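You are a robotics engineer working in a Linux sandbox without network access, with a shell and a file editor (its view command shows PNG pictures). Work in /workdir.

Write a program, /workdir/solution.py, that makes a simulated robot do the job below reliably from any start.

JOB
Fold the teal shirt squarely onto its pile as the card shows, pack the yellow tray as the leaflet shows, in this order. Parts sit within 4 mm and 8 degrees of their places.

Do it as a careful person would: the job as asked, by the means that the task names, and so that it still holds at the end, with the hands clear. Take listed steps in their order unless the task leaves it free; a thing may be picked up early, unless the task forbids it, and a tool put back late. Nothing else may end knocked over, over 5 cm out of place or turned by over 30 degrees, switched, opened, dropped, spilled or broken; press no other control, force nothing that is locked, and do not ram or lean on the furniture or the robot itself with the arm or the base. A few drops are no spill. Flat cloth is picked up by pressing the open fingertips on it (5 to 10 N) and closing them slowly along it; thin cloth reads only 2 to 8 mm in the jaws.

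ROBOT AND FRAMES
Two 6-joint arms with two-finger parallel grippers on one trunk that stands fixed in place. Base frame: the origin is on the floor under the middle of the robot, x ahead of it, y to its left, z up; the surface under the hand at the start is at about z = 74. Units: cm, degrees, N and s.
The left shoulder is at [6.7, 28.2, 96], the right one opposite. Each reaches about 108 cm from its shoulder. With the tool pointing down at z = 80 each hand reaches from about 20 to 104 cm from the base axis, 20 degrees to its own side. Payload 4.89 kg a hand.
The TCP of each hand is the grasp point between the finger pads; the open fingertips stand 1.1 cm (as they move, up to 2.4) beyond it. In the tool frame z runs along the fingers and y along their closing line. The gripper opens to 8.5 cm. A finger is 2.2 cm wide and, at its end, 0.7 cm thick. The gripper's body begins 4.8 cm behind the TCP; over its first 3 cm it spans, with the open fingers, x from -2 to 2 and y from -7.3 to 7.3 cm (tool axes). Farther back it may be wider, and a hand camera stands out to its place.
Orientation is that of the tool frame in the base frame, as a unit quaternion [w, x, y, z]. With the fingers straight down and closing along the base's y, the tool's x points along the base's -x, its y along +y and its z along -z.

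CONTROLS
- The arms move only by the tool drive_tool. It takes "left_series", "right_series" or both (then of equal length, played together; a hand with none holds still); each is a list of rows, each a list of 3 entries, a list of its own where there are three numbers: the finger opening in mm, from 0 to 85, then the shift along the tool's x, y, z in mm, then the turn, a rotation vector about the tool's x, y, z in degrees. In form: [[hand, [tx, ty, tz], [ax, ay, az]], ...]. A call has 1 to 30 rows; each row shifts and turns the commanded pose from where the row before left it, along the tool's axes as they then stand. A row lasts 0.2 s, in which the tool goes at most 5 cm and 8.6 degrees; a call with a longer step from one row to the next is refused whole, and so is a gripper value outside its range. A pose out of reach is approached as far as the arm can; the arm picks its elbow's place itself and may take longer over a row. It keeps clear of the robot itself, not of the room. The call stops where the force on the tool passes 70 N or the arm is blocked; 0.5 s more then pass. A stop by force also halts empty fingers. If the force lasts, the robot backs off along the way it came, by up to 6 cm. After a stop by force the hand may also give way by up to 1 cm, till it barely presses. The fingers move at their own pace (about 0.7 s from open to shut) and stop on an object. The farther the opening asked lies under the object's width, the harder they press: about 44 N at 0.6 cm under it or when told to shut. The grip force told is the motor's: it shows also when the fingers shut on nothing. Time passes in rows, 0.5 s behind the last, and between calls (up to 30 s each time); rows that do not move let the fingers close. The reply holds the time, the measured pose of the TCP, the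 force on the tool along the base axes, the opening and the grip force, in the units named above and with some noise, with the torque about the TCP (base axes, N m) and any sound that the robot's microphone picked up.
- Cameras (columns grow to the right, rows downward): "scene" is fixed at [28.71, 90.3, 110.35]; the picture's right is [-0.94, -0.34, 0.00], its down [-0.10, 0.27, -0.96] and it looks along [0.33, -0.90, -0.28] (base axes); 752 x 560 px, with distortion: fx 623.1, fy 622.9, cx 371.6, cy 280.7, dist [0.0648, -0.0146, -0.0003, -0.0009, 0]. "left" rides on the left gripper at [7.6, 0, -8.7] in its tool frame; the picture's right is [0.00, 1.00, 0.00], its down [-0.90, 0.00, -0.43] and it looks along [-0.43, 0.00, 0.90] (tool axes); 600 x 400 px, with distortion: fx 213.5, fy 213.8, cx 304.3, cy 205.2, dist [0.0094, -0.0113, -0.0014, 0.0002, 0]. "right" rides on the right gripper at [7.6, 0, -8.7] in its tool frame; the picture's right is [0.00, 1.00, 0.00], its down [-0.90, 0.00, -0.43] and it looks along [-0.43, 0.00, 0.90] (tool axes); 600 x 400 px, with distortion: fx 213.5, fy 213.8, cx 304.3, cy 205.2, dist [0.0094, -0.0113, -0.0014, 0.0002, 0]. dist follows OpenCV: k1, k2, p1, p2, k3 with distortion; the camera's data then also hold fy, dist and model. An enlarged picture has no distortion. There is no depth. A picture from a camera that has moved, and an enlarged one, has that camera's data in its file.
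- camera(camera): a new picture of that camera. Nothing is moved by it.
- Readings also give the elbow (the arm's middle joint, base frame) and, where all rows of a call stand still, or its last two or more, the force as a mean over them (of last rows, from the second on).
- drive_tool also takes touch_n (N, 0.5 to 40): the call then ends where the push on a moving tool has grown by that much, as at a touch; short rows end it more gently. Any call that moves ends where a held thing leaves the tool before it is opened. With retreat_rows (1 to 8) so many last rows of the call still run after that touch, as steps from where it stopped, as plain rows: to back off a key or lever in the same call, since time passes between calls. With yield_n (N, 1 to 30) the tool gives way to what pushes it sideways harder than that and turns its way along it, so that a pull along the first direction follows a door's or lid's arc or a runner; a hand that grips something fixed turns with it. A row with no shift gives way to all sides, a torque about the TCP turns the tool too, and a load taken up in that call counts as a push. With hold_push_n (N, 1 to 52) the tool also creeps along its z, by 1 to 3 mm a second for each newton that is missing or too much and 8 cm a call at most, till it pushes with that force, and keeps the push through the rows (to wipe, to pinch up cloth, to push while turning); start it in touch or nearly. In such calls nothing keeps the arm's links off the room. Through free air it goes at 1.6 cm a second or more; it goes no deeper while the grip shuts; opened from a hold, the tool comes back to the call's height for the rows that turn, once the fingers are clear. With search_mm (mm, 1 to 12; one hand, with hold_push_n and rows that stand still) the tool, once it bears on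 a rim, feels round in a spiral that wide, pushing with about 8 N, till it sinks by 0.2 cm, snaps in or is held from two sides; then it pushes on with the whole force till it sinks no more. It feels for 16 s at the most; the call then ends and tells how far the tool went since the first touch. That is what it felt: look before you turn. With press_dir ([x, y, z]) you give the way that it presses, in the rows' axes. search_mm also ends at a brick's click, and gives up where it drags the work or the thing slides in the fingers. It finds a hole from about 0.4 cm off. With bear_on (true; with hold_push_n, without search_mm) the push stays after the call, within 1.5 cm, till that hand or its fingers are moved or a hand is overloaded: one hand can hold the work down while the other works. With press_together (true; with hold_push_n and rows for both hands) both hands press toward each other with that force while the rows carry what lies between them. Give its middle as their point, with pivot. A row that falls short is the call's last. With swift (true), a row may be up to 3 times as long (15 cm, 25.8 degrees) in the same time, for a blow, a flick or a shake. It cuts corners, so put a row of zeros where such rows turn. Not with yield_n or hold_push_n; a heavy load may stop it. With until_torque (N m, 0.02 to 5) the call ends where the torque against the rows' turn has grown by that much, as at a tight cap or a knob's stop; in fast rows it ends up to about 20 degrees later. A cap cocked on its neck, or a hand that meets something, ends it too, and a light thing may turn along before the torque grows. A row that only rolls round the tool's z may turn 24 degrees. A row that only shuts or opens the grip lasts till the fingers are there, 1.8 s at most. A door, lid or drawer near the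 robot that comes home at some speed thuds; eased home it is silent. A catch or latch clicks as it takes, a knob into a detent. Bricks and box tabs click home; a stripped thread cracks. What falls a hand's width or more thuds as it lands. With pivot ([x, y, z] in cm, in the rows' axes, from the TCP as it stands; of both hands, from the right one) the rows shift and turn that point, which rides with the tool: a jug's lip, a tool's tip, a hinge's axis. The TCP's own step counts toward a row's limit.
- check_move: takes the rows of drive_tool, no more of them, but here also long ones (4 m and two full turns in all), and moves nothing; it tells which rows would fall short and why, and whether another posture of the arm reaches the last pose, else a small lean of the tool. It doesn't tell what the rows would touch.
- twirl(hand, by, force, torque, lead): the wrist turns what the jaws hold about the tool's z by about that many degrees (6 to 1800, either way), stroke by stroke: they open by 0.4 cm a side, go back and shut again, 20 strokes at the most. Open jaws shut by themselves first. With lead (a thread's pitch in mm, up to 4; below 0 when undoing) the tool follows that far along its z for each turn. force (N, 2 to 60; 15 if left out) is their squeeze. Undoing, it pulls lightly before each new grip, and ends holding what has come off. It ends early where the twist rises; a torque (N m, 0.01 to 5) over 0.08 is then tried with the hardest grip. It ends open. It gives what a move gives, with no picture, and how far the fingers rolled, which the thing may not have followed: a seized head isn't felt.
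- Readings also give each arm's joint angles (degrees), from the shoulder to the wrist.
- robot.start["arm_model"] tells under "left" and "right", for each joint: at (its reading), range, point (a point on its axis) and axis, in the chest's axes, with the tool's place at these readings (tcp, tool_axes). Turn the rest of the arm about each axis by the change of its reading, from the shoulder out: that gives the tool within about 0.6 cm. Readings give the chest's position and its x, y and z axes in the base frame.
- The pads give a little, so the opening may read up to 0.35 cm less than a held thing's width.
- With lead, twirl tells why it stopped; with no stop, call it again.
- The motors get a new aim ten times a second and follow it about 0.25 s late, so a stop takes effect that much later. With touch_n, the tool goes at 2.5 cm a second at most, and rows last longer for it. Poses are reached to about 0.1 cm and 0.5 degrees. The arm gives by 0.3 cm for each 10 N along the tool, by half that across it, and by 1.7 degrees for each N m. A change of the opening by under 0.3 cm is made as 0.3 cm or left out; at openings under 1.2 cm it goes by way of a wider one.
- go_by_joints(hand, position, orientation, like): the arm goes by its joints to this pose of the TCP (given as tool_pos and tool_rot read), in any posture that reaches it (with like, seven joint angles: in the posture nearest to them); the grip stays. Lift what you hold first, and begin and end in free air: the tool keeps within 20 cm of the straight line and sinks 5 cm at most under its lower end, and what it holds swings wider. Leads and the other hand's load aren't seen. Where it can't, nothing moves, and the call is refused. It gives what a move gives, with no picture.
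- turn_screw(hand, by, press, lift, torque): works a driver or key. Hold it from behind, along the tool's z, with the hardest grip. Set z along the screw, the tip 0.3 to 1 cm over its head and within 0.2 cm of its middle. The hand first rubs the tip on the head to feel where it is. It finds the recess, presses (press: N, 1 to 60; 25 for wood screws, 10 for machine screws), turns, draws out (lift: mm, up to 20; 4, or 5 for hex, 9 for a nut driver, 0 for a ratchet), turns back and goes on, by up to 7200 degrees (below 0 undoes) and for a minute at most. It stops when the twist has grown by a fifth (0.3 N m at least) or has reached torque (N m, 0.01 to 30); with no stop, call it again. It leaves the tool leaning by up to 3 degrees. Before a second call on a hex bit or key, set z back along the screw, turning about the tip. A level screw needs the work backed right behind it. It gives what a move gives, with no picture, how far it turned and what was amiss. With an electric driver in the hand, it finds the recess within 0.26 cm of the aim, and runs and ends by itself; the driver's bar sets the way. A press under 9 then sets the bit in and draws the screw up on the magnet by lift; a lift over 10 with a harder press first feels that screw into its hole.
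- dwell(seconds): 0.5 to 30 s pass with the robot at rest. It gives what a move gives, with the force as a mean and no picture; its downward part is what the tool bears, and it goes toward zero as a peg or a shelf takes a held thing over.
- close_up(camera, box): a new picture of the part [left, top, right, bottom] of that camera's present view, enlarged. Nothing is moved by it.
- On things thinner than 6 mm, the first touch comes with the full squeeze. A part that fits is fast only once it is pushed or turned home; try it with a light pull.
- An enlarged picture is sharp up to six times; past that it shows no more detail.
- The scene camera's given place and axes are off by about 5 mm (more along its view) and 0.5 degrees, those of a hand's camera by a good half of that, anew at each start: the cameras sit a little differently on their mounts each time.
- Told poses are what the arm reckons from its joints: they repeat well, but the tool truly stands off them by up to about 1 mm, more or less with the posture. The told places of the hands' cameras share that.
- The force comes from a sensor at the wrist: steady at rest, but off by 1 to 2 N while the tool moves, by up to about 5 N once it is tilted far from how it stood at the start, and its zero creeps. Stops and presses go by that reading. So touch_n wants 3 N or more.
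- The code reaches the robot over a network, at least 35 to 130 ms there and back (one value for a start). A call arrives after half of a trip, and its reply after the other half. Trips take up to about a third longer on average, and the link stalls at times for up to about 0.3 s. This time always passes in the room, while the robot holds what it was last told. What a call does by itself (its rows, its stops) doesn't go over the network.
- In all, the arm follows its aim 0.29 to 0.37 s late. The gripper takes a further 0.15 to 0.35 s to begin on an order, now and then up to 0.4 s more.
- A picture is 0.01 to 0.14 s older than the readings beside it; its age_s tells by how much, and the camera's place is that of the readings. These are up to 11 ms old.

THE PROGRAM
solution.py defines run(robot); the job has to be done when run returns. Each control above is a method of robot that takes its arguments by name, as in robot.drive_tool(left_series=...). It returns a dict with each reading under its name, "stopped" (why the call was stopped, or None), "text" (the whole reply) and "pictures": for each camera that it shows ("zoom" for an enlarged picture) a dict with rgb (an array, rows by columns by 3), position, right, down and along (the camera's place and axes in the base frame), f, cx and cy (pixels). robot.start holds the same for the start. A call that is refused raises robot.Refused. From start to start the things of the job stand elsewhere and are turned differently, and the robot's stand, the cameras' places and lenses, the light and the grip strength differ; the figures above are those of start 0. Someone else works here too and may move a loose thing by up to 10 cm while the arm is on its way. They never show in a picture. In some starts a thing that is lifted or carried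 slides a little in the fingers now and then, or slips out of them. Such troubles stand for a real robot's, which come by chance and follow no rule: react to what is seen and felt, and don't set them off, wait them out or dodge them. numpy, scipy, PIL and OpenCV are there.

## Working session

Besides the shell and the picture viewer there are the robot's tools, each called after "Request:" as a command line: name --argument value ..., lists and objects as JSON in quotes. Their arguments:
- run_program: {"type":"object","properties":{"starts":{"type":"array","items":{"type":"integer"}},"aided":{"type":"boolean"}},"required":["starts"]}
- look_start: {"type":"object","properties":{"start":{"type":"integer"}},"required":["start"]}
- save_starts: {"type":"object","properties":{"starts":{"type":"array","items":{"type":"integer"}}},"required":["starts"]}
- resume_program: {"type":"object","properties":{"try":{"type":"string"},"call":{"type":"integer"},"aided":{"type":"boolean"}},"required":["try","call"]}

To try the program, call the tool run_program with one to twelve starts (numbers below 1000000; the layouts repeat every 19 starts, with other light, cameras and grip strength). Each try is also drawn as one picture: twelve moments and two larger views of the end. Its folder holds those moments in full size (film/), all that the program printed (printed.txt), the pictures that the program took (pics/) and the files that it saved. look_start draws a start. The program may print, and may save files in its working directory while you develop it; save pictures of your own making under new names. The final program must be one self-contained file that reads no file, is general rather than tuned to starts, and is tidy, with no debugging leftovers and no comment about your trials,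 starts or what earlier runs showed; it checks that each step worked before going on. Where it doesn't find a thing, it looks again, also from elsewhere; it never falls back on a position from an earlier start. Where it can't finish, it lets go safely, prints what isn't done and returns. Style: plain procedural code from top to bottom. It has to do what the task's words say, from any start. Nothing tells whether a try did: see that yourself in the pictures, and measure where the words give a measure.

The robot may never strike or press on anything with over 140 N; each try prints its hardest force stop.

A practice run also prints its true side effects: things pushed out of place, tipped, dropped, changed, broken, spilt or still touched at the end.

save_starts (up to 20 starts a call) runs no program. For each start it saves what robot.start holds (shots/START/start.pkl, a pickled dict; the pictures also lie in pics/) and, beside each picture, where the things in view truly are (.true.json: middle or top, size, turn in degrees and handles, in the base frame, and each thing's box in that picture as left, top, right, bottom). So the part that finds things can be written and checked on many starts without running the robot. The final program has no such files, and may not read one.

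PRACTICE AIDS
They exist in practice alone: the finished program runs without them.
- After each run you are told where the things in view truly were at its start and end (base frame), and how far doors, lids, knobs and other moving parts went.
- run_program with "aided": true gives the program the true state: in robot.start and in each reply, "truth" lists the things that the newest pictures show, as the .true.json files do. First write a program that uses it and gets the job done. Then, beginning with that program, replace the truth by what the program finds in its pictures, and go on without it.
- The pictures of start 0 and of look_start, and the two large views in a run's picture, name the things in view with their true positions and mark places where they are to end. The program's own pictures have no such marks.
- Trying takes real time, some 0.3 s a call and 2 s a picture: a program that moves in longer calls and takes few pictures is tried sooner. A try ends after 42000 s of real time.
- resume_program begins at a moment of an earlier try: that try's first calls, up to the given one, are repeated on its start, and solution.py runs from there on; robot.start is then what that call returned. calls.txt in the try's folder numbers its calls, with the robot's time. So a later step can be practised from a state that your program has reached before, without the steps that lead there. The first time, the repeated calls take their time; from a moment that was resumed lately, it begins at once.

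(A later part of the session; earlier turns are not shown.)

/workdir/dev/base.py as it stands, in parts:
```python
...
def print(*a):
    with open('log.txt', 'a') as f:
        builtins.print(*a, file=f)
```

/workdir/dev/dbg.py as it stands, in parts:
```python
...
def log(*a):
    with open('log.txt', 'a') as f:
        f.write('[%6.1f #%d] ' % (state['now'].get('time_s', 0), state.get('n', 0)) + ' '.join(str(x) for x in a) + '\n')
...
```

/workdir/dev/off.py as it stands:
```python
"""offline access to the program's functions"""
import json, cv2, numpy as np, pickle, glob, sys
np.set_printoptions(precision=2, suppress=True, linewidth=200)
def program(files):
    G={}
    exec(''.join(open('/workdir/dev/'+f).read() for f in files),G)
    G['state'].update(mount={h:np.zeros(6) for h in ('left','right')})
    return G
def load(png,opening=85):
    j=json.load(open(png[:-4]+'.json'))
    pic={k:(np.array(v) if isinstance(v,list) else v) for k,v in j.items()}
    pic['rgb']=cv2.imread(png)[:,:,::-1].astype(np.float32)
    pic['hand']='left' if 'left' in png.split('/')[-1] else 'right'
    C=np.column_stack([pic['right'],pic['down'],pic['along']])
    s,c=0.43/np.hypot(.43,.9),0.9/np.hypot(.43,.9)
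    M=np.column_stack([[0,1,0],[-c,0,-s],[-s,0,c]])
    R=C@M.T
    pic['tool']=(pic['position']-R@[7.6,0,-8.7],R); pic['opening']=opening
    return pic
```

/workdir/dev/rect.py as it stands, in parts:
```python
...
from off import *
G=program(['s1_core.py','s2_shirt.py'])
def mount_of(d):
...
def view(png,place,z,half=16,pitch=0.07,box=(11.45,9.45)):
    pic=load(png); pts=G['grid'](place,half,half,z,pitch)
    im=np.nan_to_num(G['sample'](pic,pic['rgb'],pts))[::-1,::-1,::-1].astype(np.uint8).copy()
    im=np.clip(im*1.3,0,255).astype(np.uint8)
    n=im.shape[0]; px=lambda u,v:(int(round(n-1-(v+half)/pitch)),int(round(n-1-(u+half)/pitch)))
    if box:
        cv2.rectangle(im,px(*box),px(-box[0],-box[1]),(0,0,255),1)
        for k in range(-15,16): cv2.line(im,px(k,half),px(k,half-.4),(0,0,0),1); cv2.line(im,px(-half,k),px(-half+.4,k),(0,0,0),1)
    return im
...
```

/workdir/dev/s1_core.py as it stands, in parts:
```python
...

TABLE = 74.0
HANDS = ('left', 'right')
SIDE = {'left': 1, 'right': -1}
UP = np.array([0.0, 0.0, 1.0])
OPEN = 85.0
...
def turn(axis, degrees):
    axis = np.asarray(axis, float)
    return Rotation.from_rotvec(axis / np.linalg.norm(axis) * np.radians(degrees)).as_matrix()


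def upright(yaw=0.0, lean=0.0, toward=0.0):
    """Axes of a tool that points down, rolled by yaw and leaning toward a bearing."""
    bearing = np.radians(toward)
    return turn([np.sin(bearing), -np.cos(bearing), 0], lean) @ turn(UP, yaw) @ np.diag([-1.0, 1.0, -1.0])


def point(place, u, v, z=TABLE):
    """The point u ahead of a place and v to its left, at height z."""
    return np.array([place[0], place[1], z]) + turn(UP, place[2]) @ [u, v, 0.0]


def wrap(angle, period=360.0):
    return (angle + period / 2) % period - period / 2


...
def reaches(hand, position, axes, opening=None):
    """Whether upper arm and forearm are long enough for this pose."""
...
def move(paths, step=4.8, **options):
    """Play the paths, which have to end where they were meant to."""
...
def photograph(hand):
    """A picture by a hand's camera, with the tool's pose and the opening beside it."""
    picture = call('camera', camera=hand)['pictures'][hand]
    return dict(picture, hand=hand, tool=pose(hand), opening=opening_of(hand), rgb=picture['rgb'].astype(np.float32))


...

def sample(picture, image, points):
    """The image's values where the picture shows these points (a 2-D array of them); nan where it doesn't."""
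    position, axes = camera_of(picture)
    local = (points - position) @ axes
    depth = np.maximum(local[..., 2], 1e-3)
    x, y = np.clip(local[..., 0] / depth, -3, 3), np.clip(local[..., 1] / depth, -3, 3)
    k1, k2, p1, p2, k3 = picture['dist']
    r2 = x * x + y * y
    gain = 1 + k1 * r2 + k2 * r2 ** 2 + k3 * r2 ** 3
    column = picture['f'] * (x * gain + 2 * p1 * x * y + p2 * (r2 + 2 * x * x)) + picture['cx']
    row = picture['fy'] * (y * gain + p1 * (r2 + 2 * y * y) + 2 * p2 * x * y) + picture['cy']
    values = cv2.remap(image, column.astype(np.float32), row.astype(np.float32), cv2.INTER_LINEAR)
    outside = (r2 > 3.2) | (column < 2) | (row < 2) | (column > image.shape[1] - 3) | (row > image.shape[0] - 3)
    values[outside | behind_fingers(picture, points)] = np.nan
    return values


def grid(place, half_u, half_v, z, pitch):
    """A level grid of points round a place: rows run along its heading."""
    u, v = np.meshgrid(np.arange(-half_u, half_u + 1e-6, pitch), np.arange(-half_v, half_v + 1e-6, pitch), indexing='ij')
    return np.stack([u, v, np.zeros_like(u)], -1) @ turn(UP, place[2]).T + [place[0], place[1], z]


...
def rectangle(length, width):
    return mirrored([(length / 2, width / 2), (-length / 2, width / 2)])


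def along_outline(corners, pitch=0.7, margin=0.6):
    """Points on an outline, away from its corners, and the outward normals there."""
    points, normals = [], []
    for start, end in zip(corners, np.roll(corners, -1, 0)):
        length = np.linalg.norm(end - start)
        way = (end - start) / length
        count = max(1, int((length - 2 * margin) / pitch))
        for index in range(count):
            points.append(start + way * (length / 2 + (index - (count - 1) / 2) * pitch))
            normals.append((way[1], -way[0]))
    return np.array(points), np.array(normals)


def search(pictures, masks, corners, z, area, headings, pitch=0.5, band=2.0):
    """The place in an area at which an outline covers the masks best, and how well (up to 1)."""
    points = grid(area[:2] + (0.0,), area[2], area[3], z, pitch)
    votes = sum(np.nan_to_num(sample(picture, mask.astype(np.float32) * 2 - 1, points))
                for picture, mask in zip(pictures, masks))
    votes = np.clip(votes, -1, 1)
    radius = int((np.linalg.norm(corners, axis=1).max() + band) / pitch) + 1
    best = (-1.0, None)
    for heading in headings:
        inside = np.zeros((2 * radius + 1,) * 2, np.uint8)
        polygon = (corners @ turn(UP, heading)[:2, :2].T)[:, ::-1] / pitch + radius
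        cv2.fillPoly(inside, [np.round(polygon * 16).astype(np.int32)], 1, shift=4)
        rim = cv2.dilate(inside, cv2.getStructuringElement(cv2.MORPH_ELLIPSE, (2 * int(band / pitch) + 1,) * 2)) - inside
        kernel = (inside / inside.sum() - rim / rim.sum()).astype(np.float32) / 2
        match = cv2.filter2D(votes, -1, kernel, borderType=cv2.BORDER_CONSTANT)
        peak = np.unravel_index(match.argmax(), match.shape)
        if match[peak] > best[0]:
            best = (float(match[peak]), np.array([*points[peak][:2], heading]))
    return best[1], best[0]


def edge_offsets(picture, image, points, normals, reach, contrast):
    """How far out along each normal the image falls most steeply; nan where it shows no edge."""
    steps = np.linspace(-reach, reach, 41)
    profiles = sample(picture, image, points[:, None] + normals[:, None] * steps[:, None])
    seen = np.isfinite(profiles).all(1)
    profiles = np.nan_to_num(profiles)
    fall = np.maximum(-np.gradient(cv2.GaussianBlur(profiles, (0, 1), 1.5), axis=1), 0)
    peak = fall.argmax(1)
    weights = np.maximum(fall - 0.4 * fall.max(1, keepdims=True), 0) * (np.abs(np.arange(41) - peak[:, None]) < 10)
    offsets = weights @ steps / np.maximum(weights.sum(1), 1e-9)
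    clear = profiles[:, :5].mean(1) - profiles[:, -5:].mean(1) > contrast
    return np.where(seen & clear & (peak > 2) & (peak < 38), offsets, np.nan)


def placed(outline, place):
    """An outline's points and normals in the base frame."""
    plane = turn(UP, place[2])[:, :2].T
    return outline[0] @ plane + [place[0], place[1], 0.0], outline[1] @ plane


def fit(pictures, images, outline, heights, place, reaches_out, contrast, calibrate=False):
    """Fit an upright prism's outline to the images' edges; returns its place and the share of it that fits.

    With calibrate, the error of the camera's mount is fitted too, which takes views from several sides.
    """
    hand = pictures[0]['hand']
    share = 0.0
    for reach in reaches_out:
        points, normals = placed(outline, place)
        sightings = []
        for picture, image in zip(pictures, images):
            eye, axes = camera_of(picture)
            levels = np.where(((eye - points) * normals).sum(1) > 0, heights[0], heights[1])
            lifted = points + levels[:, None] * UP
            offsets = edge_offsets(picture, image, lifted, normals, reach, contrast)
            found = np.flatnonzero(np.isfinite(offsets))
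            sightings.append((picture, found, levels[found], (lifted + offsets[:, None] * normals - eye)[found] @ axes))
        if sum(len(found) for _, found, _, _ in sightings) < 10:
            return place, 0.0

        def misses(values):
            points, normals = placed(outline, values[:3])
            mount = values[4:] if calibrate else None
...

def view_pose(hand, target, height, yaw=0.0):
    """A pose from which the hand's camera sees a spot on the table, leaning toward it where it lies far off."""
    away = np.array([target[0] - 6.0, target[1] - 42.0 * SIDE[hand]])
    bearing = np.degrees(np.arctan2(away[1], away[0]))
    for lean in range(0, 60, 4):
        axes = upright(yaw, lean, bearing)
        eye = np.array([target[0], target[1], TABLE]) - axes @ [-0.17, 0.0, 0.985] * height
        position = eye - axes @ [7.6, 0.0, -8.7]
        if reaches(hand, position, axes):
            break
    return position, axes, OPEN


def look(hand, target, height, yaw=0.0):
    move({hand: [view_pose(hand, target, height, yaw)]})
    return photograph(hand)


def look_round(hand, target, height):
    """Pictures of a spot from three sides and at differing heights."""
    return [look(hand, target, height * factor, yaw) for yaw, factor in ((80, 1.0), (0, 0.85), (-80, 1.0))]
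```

View /workdir/tmp/m.png

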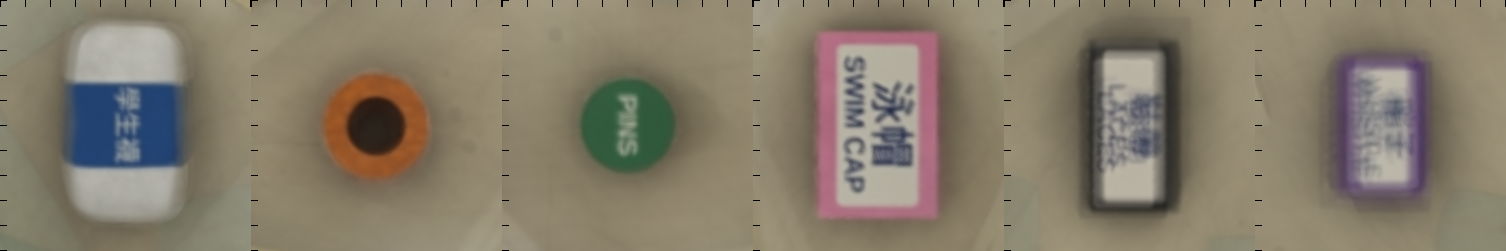

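```bash
cd /workdir/dev; python3 - <<'EOF'
s=open('s1_core.py').read()
old=s[s.index("def search("):s.index("def placed(")]
new='''def tones(rgb):
    """Brightness and two hues, on a scale on which exposure and colour cast only add a constant."""
    return np.log(np.asarray(rgb, np.float32) + 12) @ np.float32([[0.25, 1.0, 0.5], [0.25, -1.0, 0.5], [0.25, 0.0, -1.0]])


def search(pictures, layers, z, centre, halves, headings, pitch):
    """Where round a centre the pictures best match a thing painted in layers (outline, colour), and how well (up to 1)."""
    radius = int(np.linalg.norm(layers[0][0], axis=1).max() / pitch) + 5
    points = grid(centre, halves[0] + radius * pitch, halves[1] + radius * pitch, z, pitch)
    views = np.array([tones(sample(picture, picture['rgb'], points)) for picture in pictures])
    seen = np.isfinite(views).all(-1, keepdims=True)
    for view, shown in zip(views, seen):
        view -= np.median(view[shown[..., 0]], axis=0) if shown.any() else 0.0
    scene = (np.nan_to_num(views).sum(0) / np.maximum(seen.sum(0), 1)).astype(np.float32)
    best = (None, 0.0)
    for heading in headings:
        painting = np.full((6 * radius + 3, 6 * radius + 3, 3), TABLE_COLOUR, np.uint8)
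        for corners, colour in layers:
            polygon = 3 * ((corners @ turn(UP, heading - centre[2])[:2, :2].T)[:, ::-1] / pitch + radius) + 1
            cv2.fillPoly(painting, [np.round(polygon * 16).astype(np.int32)], colour, shift=4)
        painting = cv2.resize(painting, None, fx=1 / 3, fy=1 / 3, interpolation=cv2.INTER_AREA)
        window = cv2.dilate((painting != TABLE_COLOUR).any(-1).astype(np.float32), np.ones((3, 3)), iterations=3)
        window /= window.sum()
        model = tones(cv2.GaussianBlur(painting, (0, 0), 0.7))
        model -= (model * window[..., None]).sum((0, 1))
        spread = cv2.filter2D((scene ** 2).sum(-1), -1, window) - (cv2.filter2D(scene, -1, window) ** 2).sum(-1)
        match = 2 * sum(cv2.filter2D(scene[..., k], -1, model[..., k] * window) for k in range(3))
        match = (match / (spread + ((model ** 2).sum(-1) * window).sum()))[radius:-radius, radius:-radius]
        row, column = np.unravel_index(match.argmax(), match.shape)
        if match[row, column] > best[1]:
            best = (np.array([*points[row + radius, column + radius, :2], heading]), float(match[row, column]))
    return best


def edge_offsets(picture, image, points, normals, reach, contrast):
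    """How far out along each normal the image falls most steeply; nan where it shows no edge."""
    steps = np.linspace(-reach, reach, 41)
    profiles = sample(picture, image, points[:, None] + normals[:, None] * steps[:, None])
    seen = np.isfinite(profiles).all(1)
    fall = np.maximum(-np.gradient(cv2.GaussianBlur(np.nan_to_num(profiles), (0, 1), 1.5), axis=1), 0)
    peak = fall.argmax(1)
    fall *= np.abs(np.arange(41) - peak[:, None]) < 10
    weights = np.maximum(fall - 0.4 * fall.max(1, keepdims=True), 0)
    offsets = weights @ steps / np.maximum(weights.sum(1), 1e-9)
    return np.where(seen & (fall.sum(1) > contrast) & (peak > 2) & (peak < 38), offsets, np.nan)


'''
s=s.replace(old,new)
s=s.replace("TABLE = 74.0\n","TABLE = 74.0\nTABLE_COLOUR = (150, 140, 115)\n")
s=s.replace('''def along_outline(''','''def circle(diameter):
    angles = np.arange(16) * np.pi / 8
    return np.column_stack([np.cos(angles), np.sin(angles)]) * diameter / 2 / np.cos(np.pi / 16)


def along_outline(''')
s=s.replace('''def fit(pictures, images, outline, heights, place, reaches_out, contrast, calibrate=False):
    """Fit an upright prism's outline to the images' edges; returns its place and the share of it that fits.

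    With calibrate, the error of the camera's mount is fitted too, which takes views from several sides.
    """
    hand = pictures[0]['hand']
''','''def fit(pictures, tint, outline, heights, place, reaches_out, calibrate=False):
    """Fit an upright prism's outline to the edges of a tint; returns its place and the share of it that fits.

    With calibrate, the error of the camera's mount is fitted too, which takes views from several sides.
    """
    hand = pictures[0]['hand']
''')
s=s.replace("        for picture, image in zip(pictures, images):\n            eye","        for picture in pictures:\n            eye")
s=s.replace("edge_offsets(picture, image, lifted, normals, reach, contrast)","edge_offsets(picture, tint, lifted, normals, reach)")
s=s.replace('''def edge_offsets(picture, image, points, normals, reach, contrast):
    """How far out along each normal the image falls most steeply; nan where it shows no edge."""''','''def edge_offsets(picture, tint, points, normals, reach):
    """How far out along each normal a tint (weights of red, green and blue) falls most steeply; nan where it doesn't."""''')
s=s.replace("profiles = sample(picture, image, points[:, None] + normals[:, None] * steps[:, None])","profiles = sample(picture, points[:, None] + normals[:, None] * steps[:, None]) @ tint")
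s=s.replace("(fall.sum(1) > contrast)","(fall.sum(1) > 15)")
s=s.replace("sample(picture, picture['rgb'], points)","sample(picture, points)")
s=s.replace('''def sample(picture, image, points):
    """The image's values where the picture shows these points (a 2-D array of them); nan where it doesn't."""
''','''def sample(picture, points):
    """The colours that a picture shows at these points (a 2-D array of them); nan where it can't see them."""
    image = picture['rgb']
''')
old=s[s.index("def view_pose("):]
new='''def view_pose(hand, target, height, yaw=0.0):
    """A pose from which the hand's camera sees a spot on the table, leaning toward it where it lies far off."""
    bearing = np.degrees(np.arctan2(target[1] - 42.0 * SIDE[hand], target[0] - 6.0))
    for lean in range(0, 60, 4):
        axes = upright(yaw, lean, bearing)
        eye = np.array([target[0], target[1], TABLE]) - axes @ [-0.17, 0.0, 0.985] * height
        position = eye - axes @ [7.6, 0.0, -8.7]
        if reaches(hand, position, axes):
            break
    return position, axes, OPEN


def look(hand, target, height, yaw=0.0):
    move({hand: [view_pose(hand, target, height, yaw)]})
    return photograph(hand)


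def look_round(hand, target, height):
    """Pictures of a spot from several sides and heights."""
    return [look(hand, point((target[0], target[1], yaw), 0.0, aside), height * factor, yaw)
            for yaw, aside, factor in ((80, 5.0, 1.0), (0, 9.0, 0.85), (0, -9.0, 1.1), (-80, -5.0, 0.95))]
'''
s=s.replace(old,new)
open('s1_core.py','w').write(s)
EOF
sed -i "s/G\['sample'\](pic,pic\['rgb'\],pts)/G['sample'](pic,pts)/" rect.py
cat > s3a.py <<'EOF'


# ----------------------------------------------------- the tray and its items

TRAY = rectangle(17.0, 18.6)
TRAY_TOP = TABLE + 1.3
POCKET_FLOOR = TABLE + 0.3
YELLOW = (0.5, 0.5, -1.0)
LABEL = (158, 156, 152)

# In the leaflet's order: size, pocket in the tray's frame, looks from above, and the tint and outline of its clearest edge.
ITEMS = {
    'whistle box': dict(size=(5.6, 3.4, 2.6), pocket=(4.6, 6.1), tint=(0.0, -1.0, 1.0), edge=rectangle(5.6, 3.4),
                        layers=[(rectangle(5.6, 3.4), (78, 42, 108)), (rectangle(4.7, 2.3), LABEL)]),
    'lace packet': dict(size=(7.0, 3.6, 2.4), pocket=(-3.8, 6.1), tint=(-0.5, -0.5, 0.0), edge=rectangle(7.0, 3.6),
                        layers=[(rectangle(7.0, 3.6), (32, 32, 32)), (rectangle(6.1, 2.6), LABEL)]),
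    'swim cap box': dict(size=(7.5, 4.8, 2.6), pocket=(3.4, 0.0), tint=(0.6, -1.5, 0.9), edge=rectangle(7.5, 4.8),
                         layers=[(rectangle(7.5, 4.8), (175, 107, 128)), (rectangle(6.5, 3.3), LABEL)]),
    'pin tin': dict(size=(3.8, 3.8, 2.6), pocket=(-5.2, 0.0), tint=(-1.2, 1.0, 0.0), edge=circle(3.8),
                    layers=[(circle(3.8), (52, 92, 62))]),
    'wristband': dict(size=(4.4, 4.4, 3.2), pocket=(5.2, -6.3), tint=(1.0, -1.0, 0.0), edge=circle(4.4),
                      layers=[(circle(4.4), (149, 85, 44)), (circle(2.3), (55, 40, 28))]),
    'sock roll': dict(size=(8.2, 4.6, 3.4), pocket=(-3.1, -6.3), tint=(-1.0, 0.0, 1.0), edge=rectangle(3.4, 4.6),
                      layers=[(rectangle(8.0, 4.5), (172, 170, 162)), (rectangle(3.4, 4.5), (42, 72, 117))]),
}
EOF
cat > ../tmp/t_search.py <<'EOF'
import sys,time; sys.path.insert(0,'/workdir/dev')
from off import *
G=program(['s1_core.py','s2_shirt.py','s3a.py']); I=G['ITEMS']; wrap=G['wrap']
for n in (20,21,26,28,33,34,35,36):
    T,P=pickle.load(open(f'/workdir/runs/013_start{n}/T.pkl','rb'))
    for p in P.values(): p['rgb']=p['rgb'].astype(np.float32)
    G['state']['mount']={h:np.zeros(6) for h in ('left','right')}
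    shirt=np.r_[T['teal sports shirt']['centre'][:2],0]
    t=T['sports tray']; pics=[P['tray%d'%k] for k in range(3)]
    G['fit'](pics,G['YELLOW'],G['along_outline'](G['TRAY']),(74.0,75.3),np.r_[t['centre'][:2],t['yaw']],(1.2,0.7,0.5),True)
    t0=time.time(); a=[];b=[]
    for k,it in I.items():
        c=np.r_[T[k]['centre'][:2],T[k]['yaw']]; hs=[0] if it['size'][0]==it['size'][1] else range(-90,90,10)
        r={}
        for h in ('left','right'):
            cen=np.r_[G['point'](shirt,-1,30*G['SIDE'][h])[:2],0]
            r[h]=G['search']([P[h+'0'],P[h+'1']],it['layers'],74+it['size'][2],cen,(26,32),hs,0.3)
        h='left' if c[1]>0 else 'right'; o='right' if h=='left' else 'left'
        a.append(f"{k[:4]} {r[h][1]:.2f}/{r[o][1]:.2f} d{np.linalg.norm(r[h][0][:2]-c[:2]):.1f}")
        pl,m=G['search']([P[k]],it['layers'],74+it['size'][2],c*[1,1,0],(12,12),hs,0.25)
        pl,sh=G['fit']([P[k]],it['tint'],G['along_outline'](it['edge'],.4,.3),(74,74+it['size'][2]),pl,(.7,.4))
        d=G['turn']([0,0,1],-c[2])[:2,:2]@(pl-c)[:2]
        b.append(f"{k[:4]} {m:.2f} {sh:.1f} {d[0]:+.2f} {d[1]:+.2f} {wrap(pl[2]-c[2],180) if len(hs)>1 else 0:+.1f}")
    print(n,' | '.join(a),round(time.time()-t0,1)); print('   ',' | '.join(b))
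EOF
python3 ../tmp/t_search.py
```

```text
20 whis 0.62/0.33 d0.2 | lace 0.72/0.31 d0.1 | swim 0.67/0.28 d0.2 | pin  0.72/0.48 d0.5 | wris 0.85/0.53 d0.4 | sock 0.93/0.51 d0.0 4.7
    whis 0.78 1.0 +0.15 -0.15 +0.0 | lace 0.76 1.0 +0.00 +0.24 +0.2 | swim 0.66 1.0 -0.00 +0.12 +0.1 | pin  0.84 0.9 +0.08 -0.07 +0.0 | wris 0.92 1.0 +0.00 -0.13 +0.0 | sock 0.90 1.0 -0.14 +0.04 +0.6
21 whis 0.69/0.33 d0.3 | lace 0.67/0.33 d0.4 | swim 0.70/0.34 d0.2 | pin  0.79/0.48 d0.1 | wris 0.86/0.54 d0.6 | sock 0.93/0.51 d0.4 4.9
    whis 0.75 1.0 -0.16 -0.11 -0.4 | lace 0.72 1.0 +0.09 +0.21 -0.2 | swim 0.57 1.0 +0.02 +0.06 -0.9 | pin  0.80 1.0 +0.16 +0.09 +0.0 | wris 0.90 0.9 +0.00 +0.05 +0.0 | sock 0.88 1.0 +0.29 +0.12 -0.8
26 whis 0.48/0.35 d0.9 | lace 0.64/0.40 d0.3 | swim 0.70/0.27 d0.2 | pin  0.72/0.47 d0.3 | wris 0.91/0.54 d0.4 | sock 0.81/0.50 d0.4 4.8
    whis 0.74 1.0 +0.17 +0.29 +0.2 | lace 0.68 1.0 +0.30 -0.28 +0.0 | swim 0.67 1.0 -0.04 -0.02 +0.1 | pin  0.80 1.0 -0.06 -0.13 +0.0 | wris 0.90 0.9 -0.04 +0.01 +0.0 | sock 0.80 1.0 +0.09 -0.04 +0.7
28 whis 0.61/0.35 d0.8 | lace 0.73/0.32 d0.5 | swim 0.68/0.28 d0.4 | pin  0.80/0.48 d0.2 | wris 0.88/0.52 d0.2 | sock 0.89/0.50 d0.5 4.6
    whis 0.74 1.0 +0.09 +0.42 -0.1 | lace 0.69 1.0 +0.33 -0.16 -0.1 | swim 0.68 1.0 -0.02 -0.02 +0.3 | pin  0.88 1.0 -0.07 -0.06 +0.0 | wris 0.92 0.9 +0.04 -0.04 +0.0 | sock 0.89 1.0 +0.24 -0.12 -0.5
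33 whis 0.62/0.37 d1.0 | lace 0.63/0.30 d0.5 | swim 0.67/0.35 d0.3 | pin  0.79/0.49 d0.4 | wris 0.85/0.52 d0.5 | sock 0.91/0.52 d0.4 4.6
    whis 0.79 1.0 -0.11 +0.01 -0.5 | lace 0.68 1.0 -0.04 +0.19 +0.0 | swim 0.68 1.0 +0.04 -0.06 -0.1 | pin  0.86 1.0 -0.08 +0.04 +0.0 | wris 0.94 1.0 +0.07 +0.08 +0.0 | sock 0.91 0.9 +0.02 -0.19 +0.3
34 whis 0.62/0.31 d0.6 | lace 0.66/0.34 d0.4 | swim 0.62/0.32 d0.3 | pin  0.74/0.48 d0.6 | wris 0.94/0.54 d0.1 | sock 0.84/0.50 d0.0 4.4
    whis 0.82 1.0 +0.00 +0.05 -0.3 | lace 0.71 1.0 +0.04 -0.03 -0.4 | swim 0.56 1.0 -0.10 -0.03 -0.1 | pin  0.84 1.0 +0.04 +0.01 +0.0 | wris 0.91 0.9 +0.05 -0.01 +0.0 | sock 0.83 0.8 +0.01 +0.27 -0.2
35 whis 0.58/0.32 d0.1 | lace 0.56/0.37 d0.4 | swim 0.74/0.29 d0.2 | pin  0.82/0.48 d0.2 | wris 0.85/0.52 d0.6 | sock 0.86/0.49 d0.6 4.8
    whis 0.73 1.0 -0.25 +0.17 +0.3 | lace 0.72 0.8 +0.09 +0.34 +0.1 | swim 0.63 1.0 -0.00 -0.07 -0.3 | pin  0.84 1.0 -0.06 +0.00 +0.0 | wris 0.92 1.0 +0.05 +0.02 +0.0 | sock 0.87 1.0 +0.15 +0.13 +1.0
36 whis 0.61/0.38 d0.8 | lace 0.53/0.30 d14.7 | swim 0.64/0.33 d0.2 | pin  0.78/0.49 d0.2 | wris 0.83/0.50 d0.4 | sock 0.80/0.50 d0.1 4.7
    whis 0.68 1.0 +0.31 -0.02 -0.1 | lace 0.58 1.0 -0.23 -0.08 -0.4 | swim 0.78 0.9 -0.02 +0.04 +0.1 | pin  0.87 1.0 -0.04 +0.15 +0.0 | wris 0.93 1.0 -0.08 -0.15 +0.0 | sock 0.83 0.8 +0.01 -0.25 +0.0
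```

```bash
cd /workdir/dev; cat > ../tmp/t_search2.py <<'EOF'
import sys,time; sys.path.insert(0,'/workdir/dev')
from off import *
G=program(['s1_core.py','s2_shirt.py','s3a.py']); I=G['ITEMS']; wrap=G['wrap']; R=G['rectangle']
D=[]
for n in (20,26,28,33,35,36):
    T,P=pickle.load(open(f'/workdir/runs/013_start{n}/T.pkl','rb'))
    for p in P.values(): p['rgb']=p['rgb'].astype(np.float32)
    D.append((T,P))
def test(tag):
    print(tag,end=': ')
    for k,it in I.items():
        tr=[];fa=[];cl=[];oth=[]
        for T,P in D:
            shirt=np.r_[T['teal sports shirt']['centre'][:2],0]
            c=np.r_[T[k]['centre'][:2],T[k]['yaw']]; hs=[0] if it['size'][0]==it['size'][1] else range(-90,90,15)
            h='left' if c[1]>0 else 'right'; o='right' if h=='left' else 'left'; z=74+it['size'][2]
            tr.append(max(G['search']([P[h+j]],it['layers'],z,c*[1,1,0],(6,6),hs,0.3)[1] for j in '01'))
            fa.append(max(G['search']([P[o+j]],it['layers'],z,np.r_[G['point'](shirt,-1,30*G['SIDE'][o])[:2],0],(26,32),hs[::2],0.3)[1] for j in '1'))
            cl.append(G['search']([P[k]],it['layers'],z,c*[1,1,0],(6,6),hs,0.3)[1])
            oth.append(max(G['search']([P[q]],it['layers'],z,np.r_[T[q]['centre'][:2],0],(4,4),hs,0.3)[1] for q in I if q!=k))
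        print(f"{k[:4]} {min(tr):.2f},{min(cl):.2f}/{max(fa):.2f},{max(oth):.2f}",end=' | ')
    print()
test('base')
for w in (0.12,):
    G['tones']=lambda rgb:np.log(np.asarray(rgb,np.float32)+12)@np.float32([[w,1,.5],[w,-1,.5],[w,0,-1]]); test('w%s'%w)
w=.18
G['tones']=lambda rgb:np.log(np.asarray(rgb,np.float32)+12)@np.float32([[w,1,.5],[w,-1,.5],[w,0,-1]])
L=(180,176,165); TX=(120,122,130)
I['whistle box']['layers']=[(R(5.7,3.5),(74,44,98)),(R(4.7,2.3),L),(R(3.6,1.7),TX)]
I['lace packet']['layers']=[(R(7.1,3.7),(36,35,33)),(R(6.1,2.6),L),(R(3.4,1.9),TX)]
I['swim cap box']['layers']=[(R(7.5,4.8),(170,104,122)),(R(6.5,3.3),L),(R(4.4,2.5),TX)]
test('text')
for k,it in I.items():
    l,wd,h=it['size']; it['layers']=[(G['circle'](l+1.2) if l==wd else R(l+1.2,wd+1.2),(125,116,95))]+it['layers']
test('halo')
EOF
python3 ../tmp/t_search2.py
```

```text
base: whis 0.51,0.70/0.41,0.38 | lace 0.42,0.47/0.35,0.52 | swim 0.58,0.61/0.34,0.29 | pin  0.76,0.82/0.47,0.42 | wris 0.85,0.90/0.37,0.31 | sock 0.80,0.79/0.43,0.55 | 
w0.12: whis 0.69,0.75/0.42,0.39 | lace 0.51,0.54/0.38,0.46 | swim 0.73,0.73/0.43,0.37 | pin  0.84,0.88/0.46,0.45 | wris 0.89,0.91/0.45,0.41 | sock 0.83,0.82/0.45,0.50 | 
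text: whis 0.59,0.70/0.43,0.42 | lace 0.47,0.53/0.34,0.45 | swim 0.69,0.69/0.38,0.34 | pin  0.80,0.85/0.47,0.39 | wris 0.88,0.91/0.40,0.33 | sock 0.82,0.81/0.44,0.52 | 
halo: whis 0.63,0.64/0.44,0.47 | lace 0.55,0.61/0.32,0.49 | swim 0.73,0.72/0.40,0.37 | pin  0.86,0.88/0.39,0.43 | wris 0.90,0.91/0.35,0.31 | sock 0.71,0.74/0.44,0.49 | 
```

```bash
cd /workdir/dev; python3 - <<'EOF'
s=open('../tmp/t_search2.py').read()
s=s[:s.index("test('base')")]+'''
w=.12
G['tones']=lambda rgb:np.log(np.asarray(rgb,np.float32)+12)@np.float32([[w,1,.5],[w,-1,.5],[w,0,-1]])
for k in ('pin tin','wristband','sock roll'): pass
for g,L,B in ((.5,(158,156,152),45),(.5,(140,138,135),45),(.8,(140,138,135),55)):
    I['whistle box']['layers']=[(R(5.6+g,3.4+g),(80,54,98)),(R(4.7,2.3),L)]
    I['lace packet']['layers']=[(R(7+g,3.6+g),(B,B-1,B-4)),(R(6.1,2.6),L)]
    I['swim cap box']['layers']=[(R(7.5+g,4.8+g),(160,102,116)),(R(6.5,3.3),L)]
    test(str((g,L,B)))
'''
open('../tmp/t_search2.py','w').write(s)
EOF
python3 ../tmp/t_search2.py | cut -c1-150
```

```text
(0.5, (158, 156, 152), 45): whis 0.73,0.69/0.40,0.42 | lace 0.64,0.64/0.36,0.47 | swim 0.75,0.70/0.41,0.35 | pin  0.84,0.88/0.46,0.45 | wris 0.89,0.91
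(0.5, (140, 138, 135), 45): whis 0.72,0.69/0.39,0.40 | lace 0.61,0.65/0.35,0.47 | swim 0.74,0.70/0.41,0.35 | pin  0.84,0.88/0.46,0.45 | wris 0.89,0.91
(0.8, (140, 138, 135), 55): whis 0.69,0.62/0.39,0.38 | lace 0.63,0.58/0.34,0.47 | swim 0.73,0.66/0.39,0.33 | pin  0.84,0.88/0.46,0.45 | wris 0.89,0.91
```

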